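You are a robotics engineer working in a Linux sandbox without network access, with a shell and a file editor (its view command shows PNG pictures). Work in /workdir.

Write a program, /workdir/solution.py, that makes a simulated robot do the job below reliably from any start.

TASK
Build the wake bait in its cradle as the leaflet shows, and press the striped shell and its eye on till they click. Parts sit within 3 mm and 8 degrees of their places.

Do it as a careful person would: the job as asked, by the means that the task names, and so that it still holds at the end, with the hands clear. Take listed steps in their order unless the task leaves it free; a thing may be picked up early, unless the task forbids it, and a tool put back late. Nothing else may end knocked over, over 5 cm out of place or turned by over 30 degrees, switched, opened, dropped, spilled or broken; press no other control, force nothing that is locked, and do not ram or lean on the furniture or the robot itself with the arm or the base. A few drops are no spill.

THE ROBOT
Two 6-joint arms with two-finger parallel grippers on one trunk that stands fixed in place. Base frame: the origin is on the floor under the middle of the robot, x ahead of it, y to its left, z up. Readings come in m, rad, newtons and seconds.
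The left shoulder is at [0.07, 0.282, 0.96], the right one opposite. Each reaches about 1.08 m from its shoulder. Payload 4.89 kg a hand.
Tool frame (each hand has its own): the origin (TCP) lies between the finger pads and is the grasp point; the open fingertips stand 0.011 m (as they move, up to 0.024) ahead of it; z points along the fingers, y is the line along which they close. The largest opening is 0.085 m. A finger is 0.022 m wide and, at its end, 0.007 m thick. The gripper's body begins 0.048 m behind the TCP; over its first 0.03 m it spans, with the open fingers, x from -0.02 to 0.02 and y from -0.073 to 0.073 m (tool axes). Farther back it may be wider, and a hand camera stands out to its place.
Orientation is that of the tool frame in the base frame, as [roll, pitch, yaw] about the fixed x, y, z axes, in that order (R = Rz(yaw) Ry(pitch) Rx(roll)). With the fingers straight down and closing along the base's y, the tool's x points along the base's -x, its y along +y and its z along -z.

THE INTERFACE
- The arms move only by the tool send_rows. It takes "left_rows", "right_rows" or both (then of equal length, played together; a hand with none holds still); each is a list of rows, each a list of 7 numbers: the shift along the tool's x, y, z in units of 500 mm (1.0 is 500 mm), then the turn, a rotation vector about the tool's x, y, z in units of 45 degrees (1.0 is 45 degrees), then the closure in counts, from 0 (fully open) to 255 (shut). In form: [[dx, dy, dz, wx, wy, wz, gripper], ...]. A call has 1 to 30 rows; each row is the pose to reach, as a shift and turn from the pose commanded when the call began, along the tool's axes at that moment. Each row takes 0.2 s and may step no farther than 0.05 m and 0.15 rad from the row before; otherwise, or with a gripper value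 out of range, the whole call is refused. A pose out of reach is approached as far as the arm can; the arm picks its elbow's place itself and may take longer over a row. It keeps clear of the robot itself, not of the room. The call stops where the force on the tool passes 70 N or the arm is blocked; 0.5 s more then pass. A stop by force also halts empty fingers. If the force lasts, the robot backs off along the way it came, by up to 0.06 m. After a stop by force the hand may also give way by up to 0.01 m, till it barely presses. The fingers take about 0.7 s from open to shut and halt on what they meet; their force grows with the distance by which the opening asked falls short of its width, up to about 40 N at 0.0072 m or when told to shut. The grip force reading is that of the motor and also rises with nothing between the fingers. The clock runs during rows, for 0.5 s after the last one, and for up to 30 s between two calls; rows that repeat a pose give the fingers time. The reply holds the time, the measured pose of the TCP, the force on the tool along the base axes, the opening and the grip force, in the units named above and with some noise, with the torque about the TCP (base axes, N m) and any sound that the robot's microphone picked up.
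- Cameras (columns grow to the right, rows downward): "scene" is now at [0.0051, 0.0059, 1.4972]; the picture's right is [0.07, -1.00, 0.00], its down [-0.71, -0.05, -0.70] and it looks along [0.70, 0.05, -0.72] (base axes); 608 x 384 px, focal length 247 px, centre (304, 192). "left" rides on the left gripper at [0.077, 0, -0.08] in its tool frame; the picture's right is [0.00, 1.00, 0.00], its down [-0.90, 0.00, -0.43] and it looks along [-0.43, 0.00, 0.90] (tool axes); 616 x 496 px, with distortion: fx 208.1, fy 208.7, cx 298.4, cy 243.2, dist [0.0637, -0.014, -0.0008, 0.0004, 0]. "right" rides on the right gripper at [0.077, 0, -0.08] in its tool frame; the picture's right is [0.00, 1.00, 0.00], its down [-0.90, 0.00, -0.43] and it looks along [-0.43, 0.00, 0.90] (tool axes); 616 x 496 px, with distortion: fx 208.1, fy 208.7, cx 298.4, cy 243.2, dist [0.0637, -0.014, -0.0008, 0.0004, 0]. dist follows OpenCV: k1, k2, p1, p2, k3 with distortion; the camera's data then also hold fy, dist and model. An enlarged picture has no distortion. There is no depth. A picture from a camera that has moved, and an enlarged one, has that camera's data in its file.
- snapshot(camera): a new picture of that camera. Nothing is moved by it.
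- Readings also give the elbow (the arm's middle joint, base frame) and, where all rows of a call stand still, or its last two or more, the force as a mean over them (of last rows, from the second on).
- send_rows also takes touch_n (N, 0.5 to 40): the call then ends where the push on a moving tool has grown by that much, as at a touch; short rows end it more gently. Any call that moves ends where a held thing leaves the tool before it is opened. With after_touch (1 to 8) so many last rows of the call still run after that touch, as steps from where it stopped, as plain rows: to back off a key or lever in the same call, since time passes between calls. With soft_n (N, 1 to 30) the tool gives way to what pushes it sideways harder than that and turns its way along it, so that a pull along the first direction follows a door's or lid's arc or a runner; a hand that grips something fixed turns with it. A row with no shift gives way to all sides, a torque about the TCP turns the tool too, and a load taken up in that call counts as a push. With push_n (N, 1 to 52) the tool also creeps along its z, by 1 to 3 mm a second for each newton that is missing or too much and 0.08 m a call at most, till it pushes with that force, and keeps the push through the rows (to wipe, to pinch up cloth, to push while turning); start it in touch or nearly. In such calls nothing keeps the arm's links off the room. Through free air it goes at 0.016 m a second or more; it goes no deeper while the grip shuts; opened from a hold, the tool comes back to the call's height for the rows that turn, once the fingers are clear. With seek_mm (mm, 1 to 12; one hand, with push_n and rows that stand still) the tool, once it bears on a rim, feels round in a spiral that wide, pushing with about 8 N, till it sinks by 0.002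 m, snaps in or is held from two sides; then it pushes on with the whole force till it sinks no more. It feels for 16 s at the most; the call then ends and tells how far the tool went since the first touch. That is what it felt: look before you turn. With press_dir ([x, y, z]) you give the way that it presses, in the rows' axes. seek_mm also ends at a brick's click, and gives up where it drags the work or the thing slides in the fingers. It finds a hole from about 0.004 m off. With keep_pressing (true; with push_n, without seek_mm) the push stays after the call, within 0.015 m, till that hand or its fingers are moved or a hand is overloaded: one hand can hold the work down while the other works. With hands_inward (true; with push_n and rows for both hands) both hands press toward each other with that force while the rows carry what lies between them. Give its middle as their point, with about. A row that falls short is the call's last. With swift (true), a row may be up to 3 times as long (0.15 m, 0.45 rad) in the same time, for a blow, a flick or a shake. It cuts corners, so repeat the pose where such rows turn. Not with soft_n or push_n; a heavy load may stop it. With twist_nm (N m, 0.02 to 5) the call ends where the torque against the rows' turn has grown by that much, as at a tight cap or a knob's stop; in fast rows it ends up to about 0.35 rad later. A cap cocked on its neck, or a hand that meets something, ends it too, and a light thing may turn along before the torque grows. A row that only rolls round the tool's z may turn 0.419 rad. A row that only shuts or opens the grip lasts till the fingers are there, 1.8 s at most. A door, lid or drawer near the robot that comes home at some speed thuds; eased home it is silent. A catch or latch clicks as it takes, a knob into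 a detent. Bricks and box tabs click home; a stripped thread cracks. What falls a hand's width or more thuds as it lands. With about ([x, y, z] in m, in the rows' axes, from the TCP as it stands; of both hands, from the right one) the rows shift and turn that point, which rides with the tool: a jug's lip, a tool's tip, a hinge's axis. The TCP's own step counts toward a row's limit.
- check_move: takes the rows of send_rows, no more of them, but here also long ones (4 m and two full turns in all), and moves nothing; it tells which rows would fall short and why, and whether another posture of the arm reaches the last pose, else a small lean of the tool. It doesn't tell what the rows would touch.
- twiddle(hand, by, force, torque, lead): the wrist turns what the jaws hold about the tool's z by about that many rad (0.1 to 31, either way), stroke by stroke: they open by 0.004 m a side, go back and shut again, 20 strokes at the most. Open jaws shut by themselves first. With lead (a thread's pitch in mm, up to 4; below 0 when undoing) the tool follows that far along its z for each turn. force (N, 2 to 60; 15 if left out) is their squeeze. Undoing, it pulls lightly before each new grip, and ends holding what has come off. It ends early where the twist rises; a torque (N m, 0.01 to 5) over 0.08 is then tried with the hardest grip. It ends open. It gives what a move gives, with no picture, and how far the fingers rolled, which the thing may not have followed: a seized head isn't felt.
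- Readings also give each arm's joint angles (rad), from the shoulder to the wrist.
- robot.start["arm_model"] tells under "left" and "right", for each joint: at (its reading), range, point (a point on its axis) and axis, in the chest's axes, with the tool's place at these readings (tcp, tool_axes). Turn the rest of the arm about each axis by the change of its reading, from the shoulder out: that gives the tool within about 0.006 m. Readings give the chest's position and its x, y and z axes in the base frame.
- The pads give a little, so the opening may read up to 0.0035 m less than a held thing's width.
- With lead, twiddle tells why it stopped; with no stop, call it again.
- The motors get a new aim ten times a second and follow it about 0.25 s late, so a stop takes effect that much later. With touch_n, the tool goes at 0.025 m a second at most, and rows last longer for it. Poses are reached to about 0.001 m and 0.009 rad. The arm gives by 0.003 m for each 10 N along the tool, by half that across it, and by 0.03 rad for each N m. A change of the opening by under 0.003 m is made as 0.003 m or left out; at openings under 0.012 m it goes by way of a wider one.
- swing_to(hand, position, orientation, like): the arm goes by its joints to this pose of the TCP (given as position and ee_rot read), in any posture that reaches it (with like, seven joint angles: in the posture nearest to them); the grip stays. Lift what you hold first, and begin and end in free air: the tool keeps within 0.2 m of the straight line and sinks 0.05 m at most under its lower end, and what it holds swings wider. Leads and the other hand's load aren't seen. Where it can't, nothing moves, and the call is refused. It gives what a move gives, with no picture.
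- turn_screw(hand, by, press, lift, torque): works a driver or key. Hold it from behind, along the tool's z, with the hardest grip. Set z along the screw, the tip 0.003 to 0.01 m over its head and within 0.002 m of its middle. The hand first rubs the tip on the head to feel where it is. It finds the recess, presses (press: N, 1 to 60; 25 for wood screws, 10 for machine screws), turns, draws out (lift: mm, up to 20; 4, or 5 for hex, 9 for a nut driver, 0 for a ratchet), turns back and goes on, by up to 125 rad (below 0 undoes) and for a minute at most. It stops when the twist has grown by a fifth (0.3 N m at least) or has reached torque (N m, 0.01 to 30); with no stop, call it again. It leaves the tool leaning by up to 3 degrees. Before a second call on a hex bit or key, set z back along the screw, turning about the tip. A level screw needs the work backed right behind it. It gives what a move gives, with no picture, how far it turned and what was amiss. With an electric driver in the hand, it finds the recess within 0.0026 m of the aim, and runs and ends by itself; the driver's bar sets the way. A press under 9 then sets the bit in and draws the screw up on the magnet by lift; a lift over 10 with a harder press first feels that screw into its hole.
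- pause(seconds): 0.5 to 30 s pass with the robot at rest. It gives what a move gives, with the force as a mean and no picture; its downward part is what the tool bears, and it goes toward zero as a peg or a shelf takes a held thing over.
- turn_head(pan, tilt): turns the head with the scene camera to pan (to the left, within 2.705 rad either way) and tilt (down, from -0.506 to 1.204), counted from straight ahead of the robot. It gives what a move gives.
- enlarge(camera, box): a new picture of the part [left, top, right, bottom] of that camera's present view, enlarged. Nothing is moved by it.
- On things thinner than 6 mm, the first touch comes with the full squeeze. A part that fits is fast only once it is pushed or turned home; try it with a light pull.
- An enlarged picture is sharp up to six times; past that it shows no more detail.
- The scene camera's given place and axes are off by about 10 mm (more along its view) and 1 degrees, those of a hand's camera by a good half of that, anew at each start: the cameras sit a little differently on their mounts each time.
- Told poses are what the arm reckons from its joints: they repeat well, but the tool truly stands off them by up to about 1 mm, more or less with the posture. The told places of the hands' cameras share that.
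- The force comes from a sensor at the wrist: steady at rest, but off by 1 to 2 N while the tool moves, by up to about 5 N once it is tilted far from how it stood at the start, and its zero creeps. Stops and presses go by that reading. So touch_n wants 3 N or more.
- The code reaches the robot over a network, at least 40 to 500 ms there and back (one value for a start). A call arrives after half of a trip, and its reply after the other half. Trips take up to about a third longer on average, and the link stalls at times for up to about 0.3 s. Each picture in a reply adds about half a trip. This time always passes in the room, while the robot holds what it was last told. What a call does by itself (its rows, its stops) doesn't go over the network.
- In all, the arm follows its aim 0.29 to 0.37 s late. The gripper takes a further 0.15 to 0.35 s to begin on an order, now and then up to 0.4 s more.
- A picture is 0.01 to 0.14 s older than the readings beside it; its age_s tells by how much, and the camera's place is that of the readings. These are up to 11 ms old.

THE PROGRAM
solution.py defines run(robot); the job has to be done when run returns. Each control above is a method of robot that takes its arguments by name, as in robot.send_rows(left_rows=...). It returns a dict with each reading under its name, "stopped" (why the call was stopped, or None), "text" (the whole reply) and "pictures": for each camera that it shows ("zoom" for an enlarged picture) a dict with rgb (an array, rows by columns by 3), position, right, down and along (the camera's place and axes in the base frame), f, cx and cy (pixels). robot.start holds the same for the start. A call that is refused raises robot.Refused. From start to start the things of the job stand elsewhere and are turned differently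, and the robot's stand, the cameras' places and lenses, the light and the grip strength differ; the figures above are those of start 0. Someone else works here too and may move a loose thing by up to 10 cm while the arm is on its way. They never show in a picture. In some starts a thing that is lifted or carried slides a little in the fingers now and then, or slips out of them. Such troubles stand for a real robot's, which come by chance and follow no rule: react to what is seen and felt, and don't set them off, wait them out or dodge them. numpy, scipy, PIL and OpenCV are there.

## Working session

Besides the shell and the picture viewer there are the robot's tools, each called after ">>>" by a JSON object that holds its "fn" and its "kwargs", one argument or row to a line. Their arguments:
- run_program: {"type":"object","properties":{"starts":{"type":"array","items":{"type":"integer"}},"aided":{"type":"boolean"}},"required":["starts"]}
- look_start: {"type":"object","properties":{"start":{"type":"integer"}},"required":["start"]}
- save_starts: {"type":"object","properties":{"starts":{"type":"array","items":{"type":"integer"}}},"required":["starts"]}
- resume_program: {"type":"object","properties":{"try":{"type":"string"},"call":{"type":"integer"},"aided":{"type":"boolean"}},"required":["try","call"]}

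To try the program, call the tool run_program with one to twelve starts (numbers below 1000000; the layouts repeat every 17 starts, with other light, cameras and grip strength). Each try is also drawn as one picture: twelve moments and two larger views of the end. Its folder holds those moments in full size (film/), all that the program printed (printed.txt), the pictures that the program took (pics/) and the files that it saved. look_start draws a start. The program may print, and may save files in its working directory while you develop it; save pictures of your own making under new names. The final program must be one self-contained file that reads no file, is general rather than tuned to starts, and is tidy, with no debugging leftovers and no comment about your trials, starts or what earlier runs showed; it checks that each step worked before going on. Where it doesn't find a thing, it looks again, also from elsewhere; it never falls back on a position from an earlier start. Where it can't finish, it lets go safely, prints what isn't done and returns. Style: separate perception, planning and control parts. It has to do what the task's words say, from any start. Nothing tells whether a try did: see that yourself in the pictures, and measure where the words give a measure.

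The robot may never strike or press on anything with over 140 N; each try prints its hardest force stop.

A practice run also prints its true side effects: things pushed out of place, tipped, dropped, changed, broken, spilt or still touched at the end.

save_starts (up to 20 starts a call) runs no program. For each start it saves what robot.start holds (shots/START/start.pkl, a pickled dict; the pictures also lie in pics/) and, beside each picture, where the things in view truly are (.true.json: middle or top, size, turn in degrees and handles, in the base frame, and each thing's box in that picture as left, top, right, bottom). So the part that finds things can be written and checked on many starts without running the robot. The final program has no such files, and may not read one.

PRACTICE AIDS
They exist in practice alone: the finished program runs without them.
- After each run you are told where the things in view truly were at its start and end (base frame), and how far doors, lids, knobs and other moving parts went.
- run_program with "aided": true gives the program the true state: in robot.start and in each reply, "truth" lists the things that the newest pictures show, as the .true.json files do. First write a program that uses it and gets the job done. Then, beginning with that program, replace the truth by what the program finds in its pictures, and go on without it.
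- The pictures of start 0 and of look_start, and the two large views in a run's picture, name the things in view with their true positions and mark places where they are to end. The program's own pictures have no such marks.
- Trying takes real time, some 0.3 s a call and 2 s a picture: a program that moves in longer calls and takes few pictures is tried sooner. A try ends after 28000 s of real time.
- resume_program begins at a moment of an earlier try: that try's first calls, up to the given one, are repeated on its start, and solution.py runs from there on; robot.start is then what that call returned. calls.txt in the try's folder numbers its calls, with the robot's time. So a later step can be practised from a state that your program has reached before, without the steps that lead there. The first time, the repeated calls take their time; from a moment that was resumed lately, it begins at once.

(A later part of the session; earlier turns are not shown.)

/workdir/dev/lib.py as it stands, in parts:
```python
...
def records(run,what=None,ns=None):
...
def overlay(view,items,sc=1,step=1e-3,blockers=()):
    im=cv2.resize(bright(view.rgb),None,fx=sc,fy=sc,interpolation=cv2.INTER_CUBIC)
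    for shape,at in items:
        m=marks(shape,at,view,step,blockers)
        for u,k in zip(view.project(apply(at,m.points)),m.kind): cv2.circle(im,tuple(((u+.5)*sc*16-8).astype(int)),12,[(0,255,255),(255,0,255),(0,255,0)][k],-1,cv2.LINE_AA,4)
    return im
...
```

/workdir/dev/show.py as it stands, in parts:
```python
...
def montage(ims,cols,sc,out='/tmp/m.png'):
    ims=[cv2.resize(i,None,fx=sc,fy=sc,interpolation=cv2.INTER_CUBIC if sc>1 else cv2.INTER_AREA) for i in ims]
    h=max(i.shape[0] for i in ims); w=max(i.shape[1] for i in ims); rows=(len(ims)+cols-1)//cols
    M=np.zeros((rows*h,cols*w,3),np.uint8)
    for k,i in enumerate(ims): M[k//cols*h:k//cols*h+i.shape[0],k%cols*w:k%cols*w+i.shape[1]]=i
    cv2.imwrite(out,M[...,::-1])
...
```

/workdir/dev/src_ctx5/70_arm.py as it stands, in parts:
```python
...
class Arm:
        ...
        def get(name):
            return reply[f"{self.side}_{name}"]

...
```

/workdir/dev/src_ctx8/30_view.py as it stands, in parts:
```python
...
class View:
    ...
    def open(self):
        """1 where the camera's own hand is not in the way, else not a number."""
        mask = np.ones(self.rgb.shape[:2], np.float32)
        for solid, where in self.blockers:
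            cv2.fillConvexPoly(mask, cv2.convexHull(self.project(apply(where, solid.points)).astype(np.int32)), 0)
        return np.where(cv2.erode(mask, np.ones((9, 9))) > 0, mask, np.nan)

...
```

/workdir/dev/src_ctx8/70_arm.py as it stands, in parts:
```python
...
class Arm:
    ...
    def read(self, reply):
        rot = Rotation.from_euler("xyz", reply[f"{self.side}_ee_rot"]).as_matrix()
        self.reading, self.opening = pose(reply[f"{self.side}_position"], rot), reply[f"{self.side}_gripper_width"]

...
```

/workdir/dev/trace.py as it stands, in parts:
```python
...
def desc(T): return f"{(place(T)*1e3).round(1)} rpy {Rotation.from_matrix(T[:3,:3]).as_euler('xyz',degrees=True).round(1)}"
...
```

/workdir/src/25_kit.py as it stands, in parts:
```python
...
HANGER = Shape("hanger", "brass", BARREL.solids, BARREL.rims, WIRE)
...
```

```bash
cd /workdir; cat src/55_grips.py src/58_routes.py
```

```text
# ======================================================================================
# Planning: grips
# ======================================================================================

@dataclass
class Pinch:
    """Two facing patches of a part that the pads can bear on. Measures are in millimetres and degrees."""
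    frames: np.ndarray      # poses in the part's frame: the origin between the patches, y from one to the other
    width: float
    patch: tuple            # its bounds along the frame's x and z
    enough: float           # the share of the patch that makes a sure grip
    leans: range            # of the fingers about y; at 0 they point along -z
    cost: float = 0.0
    span: float = 0.0       # what the open pads have to pass, where that is more than the width
    blind: float = 0.6      # the cost if a finger hides from the camera what juts out sideways


def shell_pinches(patch, enough):
    return [Pinch(shift(x * MM) @ turn(X, roll) @ spins(2), 2 * np.interp(x * MM, *STATIONS.T[:2]) / MM, ((-6, 6), patch), enough,
                  range(-30, 31, 6), 0.025 * abs(x + 8) + 6 * abs(roll))
            for x in (-22, -8, 6, 20) for roll in (0, -0.06, 0.06)]


def edge_pinch(middle, width, length):
    """Across the lip's edges, with the very ends of the pads."""
    return Pinch(shift(y=middle * MM) @ ENDWISE @ turn(Y, np.pi / 2) @ shift(z=0.5 * MM), width,
                 ((-length / 2, length / 2), (-0.2, 1)), 0.6, HALF, 1)


HALF, ROUND = range(-90, 91, 10), range(-180, 180, 10)
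ENDWISE = turn(X, [np.pi / 2, -np.pi / 2])
PINCHES = {
    POCKETED: shell_pinches((-8, 0), 0.9),
    STRIPED: shell_pinches((1.5, 7), 0.7),
    SLUG: [Pinch(spins(1), 11, ((-1.5, 1.5), (-8, 8)), 0.33, HALF),
           Pinch(ENDWISE[:1], 18, ((-3, 3), (-3, 3)), 0.8, range(1), 0.5)],
    HANGER: [Pinch(spins(24), 10, ((-1.5, 1.5), (-8, 8)), 0.33, HALF),
             Pinch(ENDWISE[:1], 18, ((-3, 3), (-3, 3)), 0.8, ROUND, 0.5),
             Pinch(shift(24 * MM) @ ENDWISE[:1], 1.6, ((-4, 4), (-4, 4)), 0.75, ROUND, 0.5, blind=8),
             Pinch(shift(12 * MM) @ spins(4)[1:2], 34, ((-1.5, 1.5), (-2.5, 2.5)), 0.9, ROUND, 1)],
    BALL: [Pinch(spins(1), 14, ((-1.5, 1.5), (-1.5, 1.5)), 1, range(1))],
    EYE: [Pinch(spins(1), 14, ((-1.5, 1.5), (-2.1, 3)), 0.65, ROUND),
          Pinch(shift(z=-4.4 * MM)[None], 4.8, ((-1, 1), (-2.1, 1.9)), 0.5, ROUND, 0.3, span=14),
          Pinch(ENDWISE, 13, ((-2, 2), (-2, 2)), 1, range(1), 1)],
    LIP: [Pinch(shift(y=-11 * MM) @ spins(4)[1::2], 3, ((-9, 9), (-15, 15)), 0.36, HALF),
          edge_pinch(-14, 35, 8), edge_pinch(15, 15, 14)],
}


@dataclass(eq=False)
class Grips:
    """Tool poses in a part's frame, each with the width held, the width to be passed, and a cost."""
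    tools: np.ndarray
    widths: np.ndarray
    spans: np.ndarray
    costs: np.ndarray


@functools.lru_cache(maxsize=None)
def grips_of(shape):
    """All the ways to lay the pads on a shape so that they bear on a patch and snag nothing else of it."""
    sideways = (0, -3, 3, -6, 6, *range(-20, -7, 2), *range(8, 21, 2))
    pads = corners(sideways, (0,), range(-14, 13)) * MM

    def covered(points, margin):
        return (abs(points[:, 0] - pads[:, :1]) < 11 * MM + margin) & (points[:, 2] < pads[:, 2:] + margin)

    rows = []
    for pinch in PINCHES[shape]:
        patch = corners(np.linspace(*pinch.patch[0], 9), (0,), np.linspace(*pinch.patch[1], 21)) * MM
        for lean in np.radians(pinch.leans):
            upright = turn(Y, lean) @ DOWN
            seen = apply(inv(upright), patch)
            share = covered(seen, -MM).mean(1) / pinch.enough
            beside = abs(pads[:, 0] - seen[:, 0].mean())
            costs = pinch.cost + 3 * ramp(share, 1, 0.5) ** 1.5 + 0.1 * share + 35 * beside
            for frame in pinch.frames @ upright:
                bulk = apply(inv(frame), shape.bulk)
                jutting = bulk[abs(bulk[:, 1]) > (pinch.width / 2 + 1.2) * MM]
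                good = (share > 0.55) & (pads[:, 2] < seen[:, 2].max() + 3.5 * MM) & ~covered(jutting, 0.6 * MM).any(1)
                hidden = behind_finger(jutting[:, 0] - pads[good, :1], jutting[:, 2] - pads[good, 2:])
                hidden = (hidden & (abs(jutting[:, 1]) < (pinch.width / 2 + 13) * MM)).sum(1) / max(len(jutting), 1)
                tools = frame @ pose(pads[good] - tip_reach(pinch.width * MM) * Z)
                rows.append((tools, *(np.full(good.sum(), size * MM) for size in (pinch.width, max(pinch.width, pinch.span))),
                             costs[good] + 0.4 * covered(jutting, 1.8 * MM).any(1)[good] + pinch.blind * ramp(hidden, 0.3, 0.8)))
    return Grips(*map(np.concatenate, zip(*rows)))


@dataclass
class Stance:
    """A hand at a part: the poses of both, and how far the pads are apart when shut and when opened."""
    tool: np.ndarray
    part: np.ndarray
    width: float
    opening: float


def cheaper(*options):
    """The first of the cheapest among some pairs of a cost and a result."""
    return min(options, key=lambda option: option[0])


def best_of(bounds, evaluate, limit=500):
    """The cheapest (cost, result) of an evaluation whose costs never lie under the bounds."""
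    best = np.inf, None
    for i in np.argsort(bounds)[:limit]:
        if bounds[i] + 0.03 >= best[0]:
            break
        best = cheaper(best, evaluate(i))
    return best


def tightness(gap, least, ample):
    """A cost that grows from 0 at an ample gap to 1 at the least one, and is infinite beyond."""
    return np.where(gap < least, np.inf, ramp(gap, ample, least) ** 2)


def aversion(tools, shunned):
    """A cost for tool poses that are like those in which something went wrong."""
    return sum(1.5 * (distance(tools, tool) < 0.03) * ramp(np.linalg.norm(tools - tool, axis=(1, 2)), 0.9, 0.2) for tool in shunned)


class Stances:
    """What it costs one hand to hold a part at a given place, for each of some grips.

    Spares are the amounts by which the pads may open. The part may be held higher by up to the drop.
    """

    STEEPEST = 0.76

    def __init__(self, kin, terrain, shape, at, grips, spares, drop=0.0, shunned=()):
        self.kin, self.terrain, self.grips, self.spares = kin, terrain, grips, spares
        parts = at @ SYMMETRIES[shape]
        self.rows, columns = np.nonzero(-grips.tools[:, :3, 2] @ parts[:, 2, :3].T > np.cos(self.STEEPEST))
        tools = parts[columns] @ grips.tools[self.rows]
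        tips = apply(tools, fingertips(grips.widths[self.rows], grips.spans[self.rows] + min(spares)))
        height = tips[..., 2].min(1) - terrain.floor
        lift = np.clip(1.8 * MM - height, 0, drop)
        raised = pose(lift[:, None] * Z)
        self.tools, self.parts = raised @ tools, raised @ parts[columns]
        room = np.minimum(kin.room(self.tools), kin.room(shift(z=0.035) @ self.tools))
        lean, camera_low = angle_between(tools[:, :3, 2], -Z), (-tools[:, 2, 0]).clip(0)
        self.costs = (1.5 * lean ** 2 + 0.3 * lean + 2 * camera_low ** 2 + 3 * abs(tools[:, 2, 1]) * (shape is not BALL) + 150 * lift
                      + 0.6 * tightness(room, 2 * MM, 20 * MM) + 0.6 * tightness(height + lift, 0.6 * MM, 2.2 * MM))
        self.costs += aversion(tools, shunned)
        possible = np.isfinite(self.costs)
        self.costs[possible] += 4 * (terrain.gap(apply(self.tools[possible], SIGHT_LINE)).min(1) == 0)
        crowding = 2 * tightness(terrain.gap(tips[possible] + lift[possible, None, None] * Z).min(1), 0.4 * MM, 5 * MM)
        self.bounds = np.full(len(grips.costs), np.inf)
        np.minimum.at(self.bounds, self.rows[possible], self.costs[possible] + crowding)
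        self.best = functools.lru_cache(maxsize=None)(self.best)

    def best(self, grip):
        """The cost of a grip with the whole hand taken into account, and its best stance."""
        options, best = np.flatnonzero((self.rows == grip) & np.isfinite(self.costs)), (np.inf, None)
        for spare in self.spares if len(options) else ():
            width, opening = self.grips.widths[grip], self.grips.spans[grip] + spare
            gaps = self.terrain.clearance(self.kin, self.tools[options], opening, opening - width)
            costs = self.costs[options] + 2 * tightness(gaps, 0.4 * MM, 5 * MM) + 100 * (max(self.spares) - spare)
            if costs.min() < best[0]:
                i = options[costs.argmin()]
                best = costs.min(), Stance(self.tools[i], self.parts[i], width, opening)
        return best


# ======================================================================================
# Planning: how a part gets to its seat
# ======================================================================================

TAKING_SPARES, LEAVING_SPARES = (11 * MM, 6 * MM), (4 * MM,)
HANDOVER_SPARE, BACK_OFF = 10 * MM, 60 * MM
HANDOVER_COST, DETOUR_COST, DARING_COST = 2.5, 1.5, 3.0


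@dataclass
class Route:
    """Which hand takes a part and how; then how it puts it in or passes it on. With neither, it sets it aside."""
    hand: int
    pick: Stance = None
    put: Stance = None
    handover: tuple = None      # the stances of the giving and the taking hand in the part's frame


@dataclass
class Load:
    """A part in a hand: its pose in the tool's frame, its width between the pads, and the tries made to put it in."""
    shape: Shape
    held: np.ndarray
    width: float
    tries: int = 0


class InHand:
    """Stands in for the stances at the start of a route when the part is held already."""

    def __init__(self, load):
        self.grips = Grips(inv(load.held)[None], np.array([load.width]), np.array([load.width]), np.zeros(1))
        self.bounds = np.zeros(1)

    def best(self, grip):
        return 0.0, None


def box_gap(first, second, relative):
    """A lower bound on the distance between two boxes, for poses of the second in the frame of the first."""
    def one_way(own, other, at):
        middle = at[..., :3, :3] @ other.mean(0) + place(at) - own.mean(0)
        return (abs(middle) - abs(at[..., :3, :3]) @ np.ptp(other, axis=0) / 2 - np.ptp(own, axis=0) / 2).max(-1)

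    return np.maximum(one_way(first, second, relative), one_way(second, first, inv(relative)))


def plan_meeting(kins, homes, terrain, board, grips):
    """A pose for a part, over the board if it can be, at which both hands reach their grips (the left one first)."""
    turns = pairs(tilts([(angle, round(22 * np.sin(angle))) for angle in np.arange(1, 11) * np.pi / 11]), spins(24))
    for x in np.arange(board[0, 3] - 0.08, 0.5, -0.05):
        parts = pairs(pose(corners((x,), (0, -0.12, 0.12), board[2, 3] + np.array([0.12, 0.19, 0.26]))), turns)
        left, right = parts @ grips[0], parts @ grips[1]
        poses = [(kin, tools @ shift(z=-back)) for back in (BACK_OFF, 0) for kin, tools in zip(kins, (left, right))]
        costs = (tightness(np.min([kin.room(tools) for kin, tools in poses], 0), 9 * MM, 30 * MM) + 4 * parts[:, 2, 3]
                 + np.maximum(left[:, 2, 2], right[:, 2, 2]) + 0.6 * (left[:, 1, 2] - right[:, 1, 2]) + abs(parts[:, 1, 3]))
        for batch in cheapest(costs):
            for i in batch[np.min([terrain.clearance(kin, tools[batch], FULL_OPENING) for kin, tools in poses], 0) > 15 * MM]:
                if all(kin.room(kin.between(home, tools[i], 0.02, 0.06)).min() > 5 * MM for home, (kin, tools) in zip(homes, poses)):
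                    return parts[i]
    raise Trouble("the hands cannot meet")


class Planner:
    """Plans for the two arms on the bench as it is known."""

    def __init__(self, kins, homes, bench):
        self.kins, self.homes, self.bench = kins, homes, bench
        self.shunned, self.known = [], (None, None)

    def terrain(self, floor=None, without=None, daring=0):
        heights = self.bench.heights(without, daring)
        if floor is not None:
            return Terrain(self.bench.grid, heights, floor)
        if not np.array_equal(heights, self.known[0]):
            self.known = heights, Terrain(self.bench.grid, heights, self.bench.table - 0.01)
        return self.known[1]

    def picks(self, part, without, daring=0):
        terrain, grips = self.terrain(self.bench.floor_under(part), without, daring), grips_of(part.shape)
        return {hand: Stances(kin, terrain, part.shape, part.pose, grips, TAKING_SPARES, 0, self.shunned)
                for hand, kin in enumerate(self.kins)}

    def from_bench(self, part, step):
        """The cost and the best route for a loose part. Where it is hemmed in, the hand has to feel its way to it."""
        best = np.inf, None
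        for daring in range(4 if self.bench.hemmed_in(part) else 1):
            if best[0] > DARING_COST * (daring + 2):
                cost, route = self.from_picks(self.picks(part, part, daring), part, step)
                best = cheaper(best, (cost + DARING_COST * daring, route))
        return best

    def from_picks(self, starts, part, step):
        best = self.onward(starts, step, part)
        cost, lift = cheaper(*(best_of(start.bounds + start.grips.costs, lambda i: (
            start.best(i)[0] + start.grips.costs[i], Route(hand, start.best(i)[1]))) for hand, start in starts.items()))
        if cost + DETOUR_COST + 0.5 < best[0]:
            load = Load(part.shape, inv(lift.pick.tool) @ lift.pick.part, lift.pick.width)
            best = cheaper(best, (cost + self.detour(lift.hand, lift.pick.tool, load, step, part), lift))
        return best

    def from_hand(self, hand, tool, load, step):
        """The best route for a part that is held."""
        best = self.onward({hand: InHand(load)}, step)
        if best[0] > DETOUR_COST + 0.5:
            best = cheaper((self.detour(hand, tool, load, step), Route(hand)), best)
        return best[1]

    def detour(self, hand, tool, load, step, part=None):
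        """What it costs to set a part down in the open and to take it from there."""
        stance = self.aside(hand, tool, load, part)
        if stance is None:
            return np.inf
        return DETOUR_COST + min(self.onward(self.picks(Fit(load.shape, stance.part, 1), part), step, part)[0], 12)

    def onward(self, starts, step, part=None):
        terrain = self.terrain(self.bench.lure[2, 3] + step.floor, part)
        best = np.inf, None

        @functools.lru_cache(maxsize=None)
        def puts(hand, grips):
            return Stances(self.kins[hand], terrain, step.shape, self.bench.seat(step), grips, LEAVING_SPARES, step.drop, self.shunned)

        for hand, start in starts.items():
            end, costs = puts(hand, start.grips), start.grips.costs
            direct = best_of(costs + start.bounds + end.bounds, lambda i: (
                costs[i] + start.best(i)[0] + end.best(i)[0], Route(hand, start.best(i)[1], end.best(i)[1])))
            best = cheaper(best, direct)
        for hand, start in starts.items():
            if best[0] > HANDOVER_COST + 1 + (start.bounds + start.grips.costs).min():
                best = cheaper(best, self.passed_on(hand, start, puts(1 - hand, grips_of(step.shape)), step.shape))
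        return best

    def passed_on(self, hand, start, end, shape):
        """The best route in which one hand passes the part to the other."""
        grips = end.grips
        chosen = np.argsort(grips.costs + end.bounds)[:120]
        end_costs = np.array([grips.costs[i] + end.best(i)[0] for i in chosen])
        chosen, end_costs = chosen[np.isfinite(end_costs)], end_costs[np.isfinite(end_costs)]
        if not len(chosen):
            return np.inf, None
        symmetries = SYMMETRIES[shape][np.arange(len(SYMMETRIES[shape])) % 6 < 2]
        takers, end_costs = pairs(symmetries, grips.tools[chosen]), np.tile(end_costs, len(symmetries))
        width = grips.widths[chosen[0]]
        taking = Stance(None, np.eye(4), width, grips.spans[chosen[0]] + HANDOVER_SPARE)
        taker_hulls = hand_hulls(width, taking.opening)

        def fitting(i, boxes):
            """For each taking grip, its cost beside giving grip i, judged by the first boxes of both hands."""
            relative = inv(start.grips.tools[i]) @ takers
            costs = np.where(relative[:, 2, 2] < 0.3, end_costs - 0.3 * (1 - relative[:, 2, 2]) + 0.6, np.inf)
            hulls = hand_hulls(start.grips.widths[i], start.grips.widths[i] + HANDOVER_SPARE)
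            for a, b in itertools.product(range(boxes), repeat=2):
                open_ = np.isfinite(costs)
                gap = box_gap(hulls[a], taker_hulls[b], relative[open_])
                costs[open_] += 1.5 * tightness(gap, 0.7 * MM, 4 * MM) if a == b == 0 else tightness(gap, 4 * MM, 8 * MM)
            return costs

        def evaluate(i):
            costs = HANDOVER_COST + start.grips.costs[i] + start.best(i)[0] + fitting(i, 4)
            giving = Stance(start.grips.tools[i], np.eye(4), start.grips.widths[i], start.grips.widths[i] + HANDOVER_SPARE)
            return costs.min(), Route(hand, start.best(i)[1], handover=(giving, replace(taking, tool=takers[costs.argmin()])))

        bounds = HANDOVER_COST + start.grips.costs + start.bounds
        bounds[np.argsort(bounds)[1200:]] = np.inf
        for i in np.flatnonzero(np.isfinite(bounds)):
            bounds[i] += fitting(i, 1).min()
        return best_of(bounds, evaluate)

    def meeting(self, route):
        """The stances of the giving and the taking hand in the air."""
        grips = [stance.tool for stance in route.handover][::1 - 2 * route.hand]
        part = plan_meeting(self.kins, self.homes, self.terrain(), self.bench.board, grips)
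        return [replace(stance, tool=part @ stance.tool, part=part) for stance in route.handover]

    def headroom(self, hand, part, stance):
        """How far above a stance the hand is clear of the part and of all else."""
        tips = apply(stance.tool, fingertips(stance.width, stance.opening))[:, 2].min()
        lifts = apply(part.pose, part.shape.bulk)[:, 2].max() - tips + np.arange(5, 130, 5) * MM
        gaps = self.terrain().clearance(self.kins[hand], pose(np.outer(lifts, Z)) @ stance.tool, stance.opening)
        return lifts[np.argmax(np.minimum(gaps, 0.4 * MM))]

    def lookout(self, hand, step, stance):
        """Where a hand waits over the lure so that its camera sees both the part and its seat."""
        hover = shift(z=step.entry + 15 * MM) @ stance.tool
        if step.shape not in SHELLS:
            return hover
        tools = pose(np.outer((0.06, -0.06, 0.04, -0.04), self.bench.lure[:3, 1]) + 0.015 * Z) @ hover
        kin = self.kins[hand]
        gaps = np.minimum(kin.room(tools), self.terrain().clearance(kin, tools, stance.opening))
        return tools[np.argmax(np.minimum(gaps, 12 * MM))]

    def openness(self, points, floor, without):
        """How far points lie from the nearest thing on a floor, or from its edge."""
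        bare = abs(self.bench.heights(without) - floor) < MM
        return cv2.distanceTransform(bare.astype(np.uint8), cv2.DIST_L2, 5)[self.bench.grid.index(points)] * self.bench.grid.cell

    def farness(self, points):
        """From 0 where a hand can stand upright over the points to 1 where neither can."""
        return ramp(np.max([kin.room(pose(points + 0.06 * Z) @ DOWN) for kin in self.kins], 0), 0.025, -0.02)

    def aside(self, hand, tool, load, without=None):
        """The stance in which a hand sets its load down on a clear spot of the board, or None."""
        kin, board, opening = self.kins[hand], self.bench.board, load.width + 6 * MM
        if angle_between(tool[:3, 2], -Z) > Stances.STEEPEST + 0.05:
            tool = swing(tool[:3, 2], -Z) @ tool
        tool, bulk = pose(rot=tool[:3, :3]), apply(load.held, load.shape.bulk)
        depth = min(apply(tool, bulk)[:, 2].min(), apply(tool, fingertips(load.width, opening))[:, 2].min())
        spots = apply(board, corners(np.linspace(-0.15, 0.15, 21), np.linspace(-0.255, 0.255, 35), (-depth,)))
        tools = pairs(pose(spots), spins(16) @ tool)
        parts = tools @ load.held
        room = self.openness(apply(tools, bulk[::len(bulk) // 25]), board[2, 3], without).min(1)
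        costs = (3 * tightness(room, 5 * MM, 40 * MM) + tightness(kin.room(shift(z=0.04) @ tools), 3 * MM, 20 * MM)
                 + 2 * self.farness(place(parts)) + distance(parts, board))
        for shunned in self.shunned:
            costs += 2 * ramp(distance(tools, shunned), 0.1, 0.02)
        terrain = self.terrain(board[2, 3], without)
        for batch in cheapest(costs):
            for i in batch[terrain.clearance(kin, tools[batch], opening) > 4 * MM]:
                return Stance(tools[i], parts[i], load.width, opening)
        return None

    def pulls(self, part, floor):
        """Level moves that would draw a part nearer or into the open, and their costs."""
        moves = np.vstack([circle(length, n=24) for length in (0.02, 0.03, 0.04, 0.05)]) @ level(part.pose)[:3, :3].T
        ways = apply(part.pose, part.shape.bulk[::4]) + np.multiply.outer((0.3, 0.5, 0.75, 1), moves)[:, :, None]
        room = self.openness(ways, floor, part).min(2)
        costs = 2 * tightness(room[-1] * (room.min(0) > 0), 3 * MM, 25 * MM) + 30 * (0.05 - np.linalg.norm(moves, axis=1))
        return moves, costs + 4 * abs(unit(moves) @ part.pose[:3, 0]) * (part.shape in SHELLS)

    def rake(self, part):
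        """The cost, and the hand, its stance behind a part that cannot be gripped, and the move by which it draws the part."""
        floor, bulk, best = self.bench.floor_under(part), apply(part.pose, part.shape.bulk), (np.inf, None)
        width, height = (0.07, 3 * MM) if part.shape in SHELLS else (0.0, MM)
        with_part, without_part = self.terrain(floor), self.terrain(floor, part)
        far = part.shape in SHELLS or self.farness(place(part.pose)) > 0.3
        leans = pairs(turn(Y, np.radians(np.arange(0, 56, 5))), spins(2) @ DOWN)
        for (hand, kin), (move, cost) in itertools.product(enumerate(self.kins), list(zip(*self.pulls(part, floor)))):
            ahead = unit(move)
            nearing = ahead @ unit((kin.base - place(part.pose)) * [1, 1, 0]) if far else 1
            if nearing < 0.6 or cost >= best[0]:
                continue
            tools = turn(Z, np.arctan2(move[1], move[0])) @ leans
            tips = apply(tools, fingertips(width, width))
            rear = place(part.pose) + ahead * ((bulk - place(part.pose)) @ ahead).min()
            spots = rear - np.outer((tips @ ahead).max(1), ahead)
            tools = pose(np.c_[spots[:, :2], floor + height - tips[..., 2].min(1)]) @ tools
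            tools = pairs(pose(np.outer(np.arange(4, 30, 3) * -MM, ahead)), tools)
            costs = (cost + 1 - nearing + tightness(kin.room(shift(z=0.03) @ tools), 2 * MM, 15 * MM)
                     + angle_between(tools[:, :3, 2], -Z) + aversion(tools, self.shunned))
            for batch in cheapest(np.where(costs < best[0], costs, np.inf)):
                gaps = with_part.clearance(kin, tools[batch], width)
                for i, gap in zip(batch[gaps > 3 * MM], gaps[gaps > 3 * MM]):
                    way = move + ahead * gap
                    if costs[i] < best[0] and without_part.clearance(kin, pose(np.linspace(0, way, 6)) @ tools[i], width).min() > 2 * MM:
                        best = costs[i], (hand, Stance(tools[i], part.pose, width, max(width, 0.04)), way)
        return best

    def pressing(self, point):
        """The hand, and the pose in which its shut fingertips stand on a point."""
        tools = pose(point) @ pairs(tilts(((0.1, 8), (0.2, 8), (0.3, 8))), spins(12) @ DOWN @ shift(z=-tip_reach(0)))
        costs = np.array([tightness(kin.room(shift(z=0.03) @ tools), 2 * MM, 15 * MM) + 6 * angle_between(tools[:, :3, 2], -Z)
                          - 0.1 * kin.room(tools) + 0.3 * abs(tools[:, :3, 1] @ self.bench.lure[:3, 0]) for kin in self.kins])
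        hand, i = np.unravel_index(costs.argmin(), costs.shape)
        if not np.isfinite(costs.min()):
            raise Trouble("the lure is out of reach")
        return hand, tools[i]
```

```bash
cd /workdir; cat src/70_arm.py; cat > /tmp/a.py <<'E'
exec(open('/workdir/dev/plib.py').read())
ims=[]
for r in records('029_start6',None,[255,260,268,275,414,420]):
    if r.get('shape') is HANGER and (r['n']!=414 or r['pose'][1,3]<0):
        for v in r['views'][:1]:
            ims.append(overlay(v,[(HANGER,r['pose'])],1,1.5e-3)); print(r['n'],r['what'],desc(r['pose']),[ (t['centre'],t.get('yaw'),t.get('tilt')) for t in v.truth if 'hanger' in t['name']])
montage(ims,3,0.9)
E
python3 /tmp/a.py
```

```text
# ======================================================================================
# Control: one arm
# ======================================================================================

class Slip(Trouble):
    """What a hand held has left it."""

    def __init__(self, arm):
        super().__init__(f"a part slipped out of the {arm.side} hand")
        self.arm = arm


class Arm:
    """One arm with its gripper and camera."""

    SHIFT_GRAIN, TURN_GRAIN = MM, np.radians(0.5)       # the arm takes its aims in steps of this size

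    def __init__(self, robot, side):
        self.robot, self.side = robot, side
        model, chest = robot.start["arm_model"][side], np.array(robot.start["chest position"])
        self.kin = Kinematics(model, chest)
        self.camera = HandCamera(robot.start["pictures"][side], pose(model["tcp"] + chest, np.transpose(model["tool_axes"])))
        self.home = pose([0.42, np.sign(self.kin.base[1]) * 0.45, 1.08]) @ DOWN
        self.closure, self.load, self.heard = 0, None, ""
        self.drift = np.eye(4)      # from the tool's pose as read to its pose as the last picture tells it
        self.read(robot.start)

    @property
    def tool(self):
        return self.reading @ self.drift

    def read(self, reply):
        rot = Rotation.from_euler("xyz", reply[f"{self.side}_ee_rot"]).as_matrix()
        self.reading, self.opening = pose(reply[f"{self.side}_position"], rot), reply[f"{self.side}_gripper_width"]

    def call(self, control, **arguments):
        try:
            reply = getattr(self.robot, control)(**arguments)
        except self.robot.Refused as refusal:
            raise Trouble(str(refusal)) from refusal
        self.heard += str(reply.get("heard") or "")
        return reply

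    def play(self, poses, **options):
        """Send tool poses as rows; returns whether the call ended at a touch."""
        steps = self.drift @ inv(self.tool) @ np.asarray(poses) @ inv(self.drift)
        rows = np.c_[place(steps) / 0.5, rotvec(steps) / (np.pi / 4), np.full(len(steps), self.closure)]
        reply = self.call("send_rows", **{f"{self.side}_rows": rows.tolist()}, **options)
        self.read(reply)
        stopped = reply["stopped"] or ""
        if "left the tool" in stopped:
            raise Slip(self)
        if stopped and "as was asked" not in stopped:
            raise Surprise(f"the {self.side} hand was stopped: {stopped}")
        return bool(stopped)

    def follow(self, poses):
        """Follow a path through free air and come to rest at its end."""
        for part in np.array_split([*poses, poses[-1]], len(poses) // 24 + 1):
            self.play(part)
            if distance(self.tool, part[-1]) > 8 * MM:
                raise Trouble(f"the {self.side} hand fell short of its way")

    def glide(self, goal, step=0.012):
        """Go straight to a pose. Out of a push the hand lags behind its aim, so it may take more than one call."""
        for _ in range(4):
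            self.play([*self.kin.between(self.tool, goal, step, 0.1)[:28], goal])
            if distance(self.tool, goal) < 1.8 * MM:
                return
        raise Trouble(f"the {self.side} hand does not reach its aim")

    def rise_to(self, height):
        if height > self.tool[2, 3] + MM:
            self.glide(shift(z=height - self.tool[2, 3]) @ self.tool, 0.008)

    @contextlib.contextmanager
    def dipping(self, extra=0.0):
        """Whatever happens meanwhile, the hand afterwards rises straight to its present height, or by some extra more."""
        height = self.tool[2, 3] + extra
        try:
            yield
        finally:
            self.rise_to(height)

    def line_up(self, goal, points):
        """Bring some points of the tool's frame over their places, more finely than the grain of the arm's aims."""
        def miss(tools):
            offsets = apply(tools, points) - apply(goal, points)
            offsets[..., 2] -= offsets[..., 2].mean(-1, keepdims=True)
            return np.hypot(np.sqrt((offsets ** 2).sum(-1).mean(-1)), 0.015 * np.linalg.norm(rotvec(tools @ inv(goal)), axis=-1))

        for _ in range(4):
            turns = np.round(rotvec(goal @ inv(self.tool)) / self.TURN_GRAIN) + corners(*[range(-2, 3)] * 3)
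            rot = (turn(turns * self.TURN_GRAIN) @ self.tool)[:, :3, :3]
            way = apply(goal, points).mean(0) - rot @ points.mean(0) - place(self.tool)
            options = pose(place(self.tool) + np.round(way / self.SHIFT_GRAIN) * self.SHIFT_GRAIN, rot)
            if miss(self.tool) < miss(options).min() + 0.1 * MM and distance(self.tool, goal) < 2 * MM:
                return
            self.play([options[miss(options).argmin()]] * 2)

    def feel(self, goal, step, newtons=4):
        """Go straight toward a pose until the tool touches something; returns whether it did."""
        poses = [*self.kin.between(self.tool, goal, step, 0.05), goal]
        return any(self.play(part, touch_n=newtons) for part in np.array_split(poses, len(poses) // 31 + 1))

    def lower(self, depth, step):
        return self.feel(shift(z=-depth) @ self.tool, step)

    def push(self, newtons):
        self.play([self.tool] * 6, push_n=newtons)

    def jaws(self, opening):
        closure = int(np.clip(round(255 * (1 - opening / FULL_OPENING)), 0, 255))
        if closure != self.closure:
            self.closure = closure
            self.play([self.tool] * 2)

    def look(self, target, span):
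        """A picture of the given width around a point."""
        picture = self.call("enlarge", camera=self.side, box=self.camera.frame(self.tool, target, span))["pictures"]["zoom"]
        self.drift = inv(self.reading) @ camera_pose(picture) @ inv(self.camera.told_mount)
        return View(picture, self.camera, hand_solids(self.tool, self.opening))


255 in_hand [764.    0.8 867.6] rpy [168.3 -47.5  73.2] [([0.769, -0.026, 0.782], 179.0, 2), ([0.786, 0.115, 0.782], 90.0, 2), ([0.769, 0.008, 0.877], 56.0, 132), ([0.766, 0.071, 0.782], -178.0, 2)]
260 in_hand [784.  -54.4 806.7] rpy [-176.8    0.4  -92.3] [([0.769, -0.026, 0.782], 179.0, 2), ([0.786, 0.115, 0.782], 90.0, 2), ([0.782, -0.066, 0.806], -102.0, 176), ([0.766, 0.071, 0.782], -178.0, 2)]
268 sits [783.8 -52.2 783.2] rpy [-178.7   -1.3 -100.2] [([0.769, -0.026, 0.782], 179.0, 2), ([0.786, 0.115, 0.782], 90.0, 2), ([0.782, -0.064, 0.784], -100.0, 175), ([0.766, 0.071, 0.782], -178.0, 2)]
275 confirm [783.4 -52.  782.5] rpy [-179.5   -2.2  -89.8] [([0.769, -0.026, 0.782], 179.0, 2), ([0.786, 0.115, 0.782], 90.0, 2), ([0.782, -0.064, 0.784], -100.0, 175), ([0.766, 0.071, 0.782], -178.0, 2)]
414 sits [779.7 -26.6 782.1] rpy [ -0.2   0.9 179.8] [([0.769, -0.026, 0.782], 179.0, 2), ([0.786, 0.115, 0.782], 90.0, 2), ([0.782, -0.064, 0.784], -99.0, 175), ([0.766, 0.071, 0.782], -178.0, 2)]
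414 sits [782.9 -52.6 782.6] rpy [  1.4  -4.8 -99.8] [([0.769, -0.026, 0.782], 179.0, 2), ([0.786, 0.115, 0.782], 90.0, 2), ([0.782, -0.064, 0.784], -99.0, 175), ([0.766, 0.071, 0.782], -178.0, 2)]
420 confirm [783.4 -52.6 782.4] rpy [  1.1  -4.2 -96.2] [([0.769, -0.026, 0.782], 179.0, 2), ([0.786, 0.115, 0.782], 90.0, 2), ([0.782, -0.064, 0.784], -99.0, 175), ([0.766, 0.071, 0.782], -178.0, 2)]
```

View /tmp/m.png

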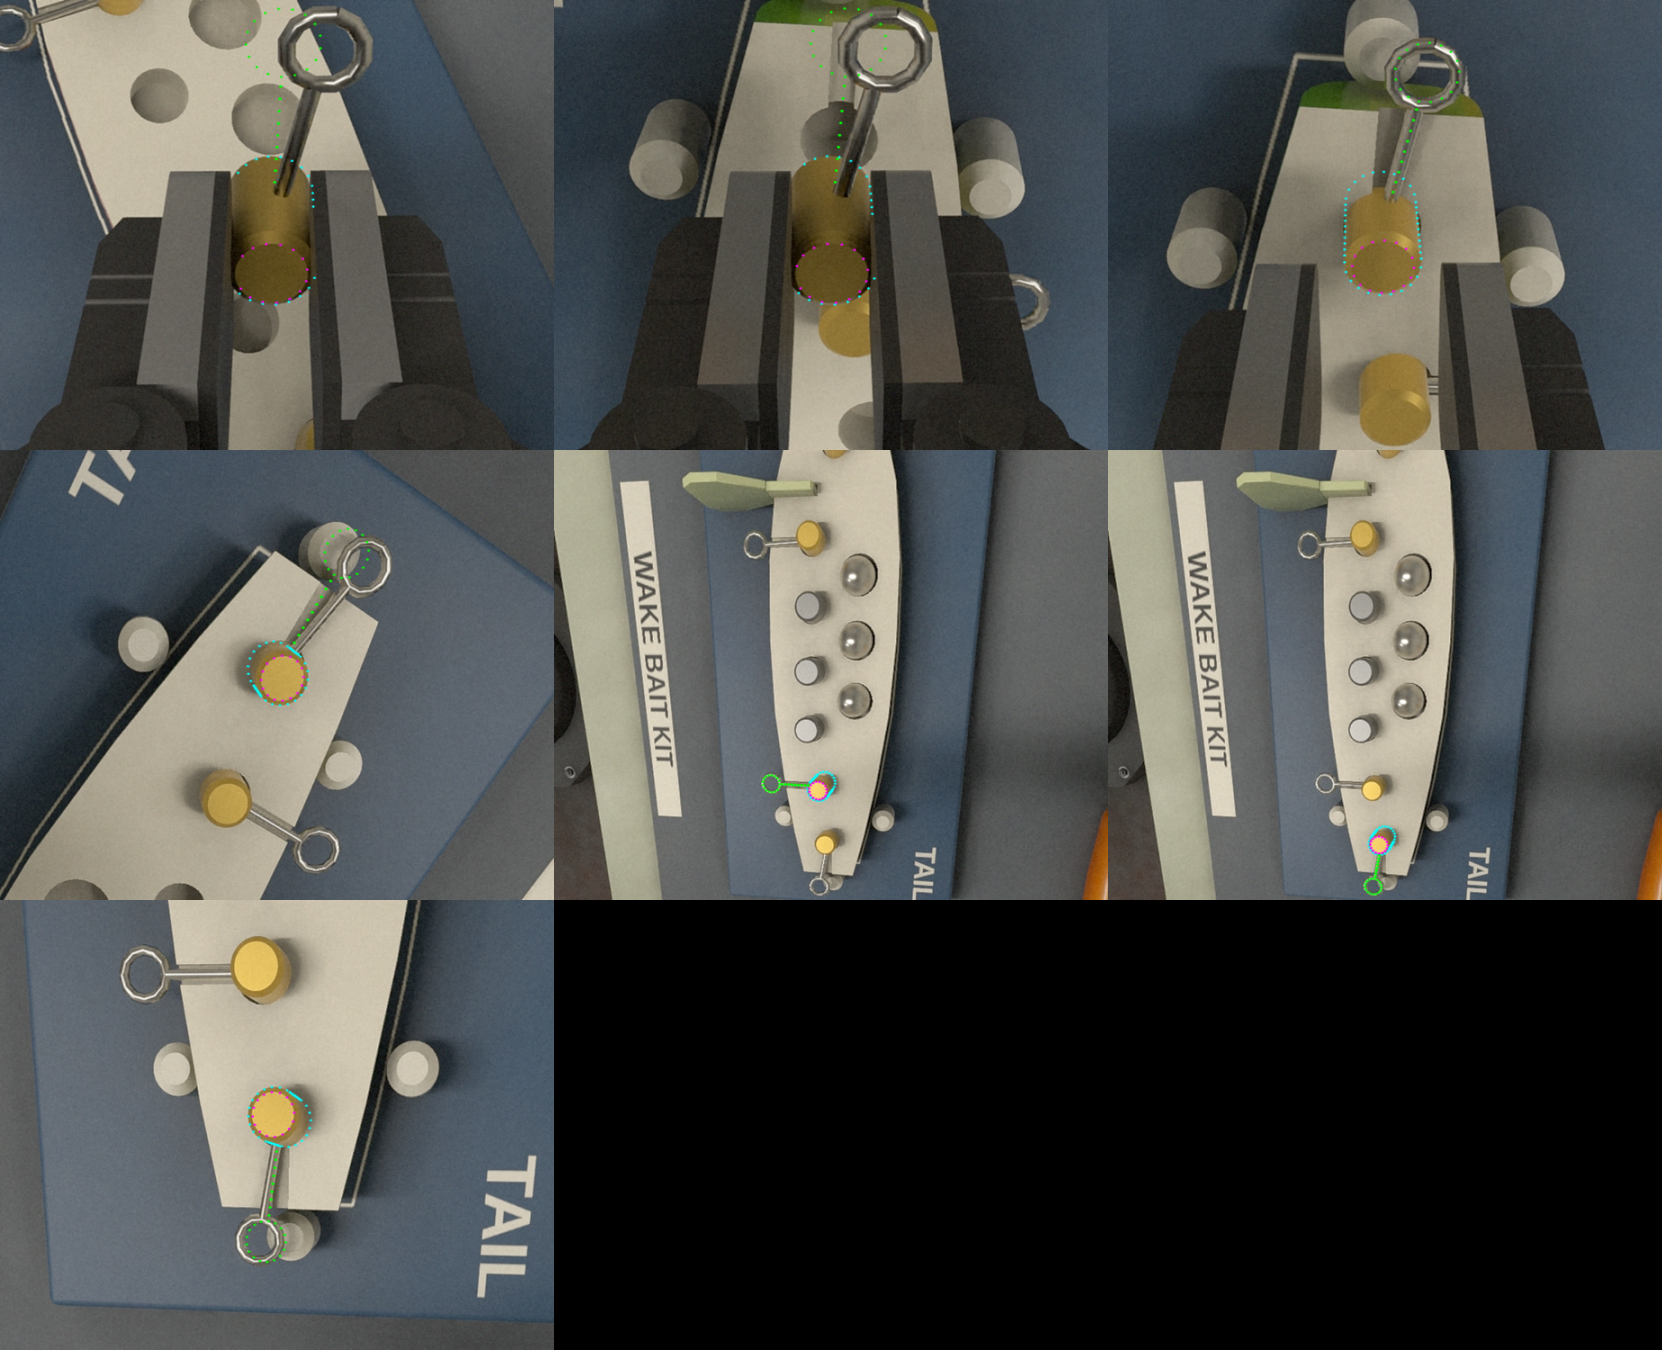

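```bash
cd /workdir; grep -n "striped" runs/029_start3/trace.txt | cut -c1-220 | head -40; grep -n "!!\|STOPPED\|heard" runs/029_start3/trace.txt | cut -c1-200
```

```text
23:[  69    12]    large striped shell 0.78 [ 866.1 -121.8  748.8] rpy [ -0.3  -0.2 -93.5]
284:[ 496   165]    plan from_bench striped shell@[ 866. -122.  749.] (0.35 route[R pick(lean 0/0 yaw 86 w53 o64) put(lean 0/-1 yaw -89 w53 o57)])
285:[ 496   165] pick right striped shell@[ 866. -122.  749.] (lean 0/0 yaw 86 w53 o64)
287:[ 499   165]    fit approach striped shell 0.92 moved [ 0.73 -0.05  0.16] 
289:[ 504   166]    in hand striped shell 0.96 [ 8.3  0.1 21.6] rpy [-179.9    0.2    0.3] change [ 0.49  0.1  -0.64] [0.1 0.2 0.3] TRUE e8.1 t0
291:[ 504   166] insert right <striped shell> (lean 0/-1 yaw -89 w53 o57)
295:[ 506   166] find_again striped shell@[658.  52. 766.]
296:[ 513   167]    fit confirm striped shell 0.22 moved [-0.   0.1  1.9] rpy [-3.8  0.3  0. ] 
297:[ 513   167]    large striped shell 0.82 [628.3  50.  747.3] rpy [ 0.7  0.5 92.9]
298:[ 513   167]    plan from_bench striped shell@[628.  50. 747.] (inf None)
299:[ 513   168]    plan rake striped shell@[628.  50. 747.] (inf None)
300:[ 513   168] !! no hand gets at the striped shell
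303:[ 547   173]    large striped shell 0.47 [624.1  50.6 752.1] rpy [-0.3  0.  92.3]
319:[ 553   180]    plan from_bench striped shell@[624.  51. 752.] (inf None)
320:[ 553   180]    plan rake striped shell@[624.  51. 752.] (inf None)
321:[ 553   180] !! no hand gets at the striped shell
324:[ 586   185]    large striped shell 0.47 [624.1  50.5 752.2] rpy [-0.3  0.  92.3]
340:[ 592   193]    plan from_bench striped shell@[624.  50. 752.] (inf None)
341:[ 592   193]    plan rake striped shell@[624.  50. 752.] (inf None)
342:[ 592   193] !! no hand gets at the striped shell
345:[ 625   199]    large striped shell 0.50 [624.   50.6 752.2] rpy [-0.4  0.1 92.3]
361:[ 631   207]    plan from_bench striped shell@[624.  51. 752.] (inf None)
362:[ 631   207]    plan rake striped shell@[624.  51. 752.] (inf None)
363:[ 631   207] !! no hand gets at the striped shell
366:[ 664   212]    large striped shell 0.49 [624.1  50.7 752.2] rpy [-0.4  0.1 92.3]
382:[ 670   219]    plan from_bench striped shell@[624.  51. 752.] (inf None)
383:[ 670   219]    plan rake striped shell@[624.  51. 752.] (inf None)
384:[ 670   219] !! no hand gets at the striped shell
387:[ 703   224]    large striped shell 0.49 [624.   50.6 752.4] rpy [-0.4  0.2 92.2]
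403:[ 709   232]    plan from_bench striped shell@[624.  51. 752.] (inf None)
404:[ 709   232]    plan rake striped shell@[624.  51. 752.] (inf None)
405:[ 709   232] !! no hand gets at the striped shell
46:[ 164    99]    STOPPED stopped in row 6 (left hand): the held thing left the tool; the commanded pose is now the measured one
47:[ 164    99] !! pick Slip a part slipped out of the left hand
292:[ 506   166]    STOPPED stopped in row 15 (right hand): the held thing left the tool; the commanded pose is now the measured one
293:[ 506   166] !! insert Slip a part slipped out of the right hand
300:[ 513   168] !! no hand gets at the striped shell
321:[ 553   180] !! no hand gets at the striped shell
342:[ 592   193] !! no hand gets at the striped shell
363:[ 631   207] !! no hand gets at the striped shell
384:[ 670   219] !! no hand gets at the striped shell
405:[ 709   232] !! no hand gets at the striped shell
```

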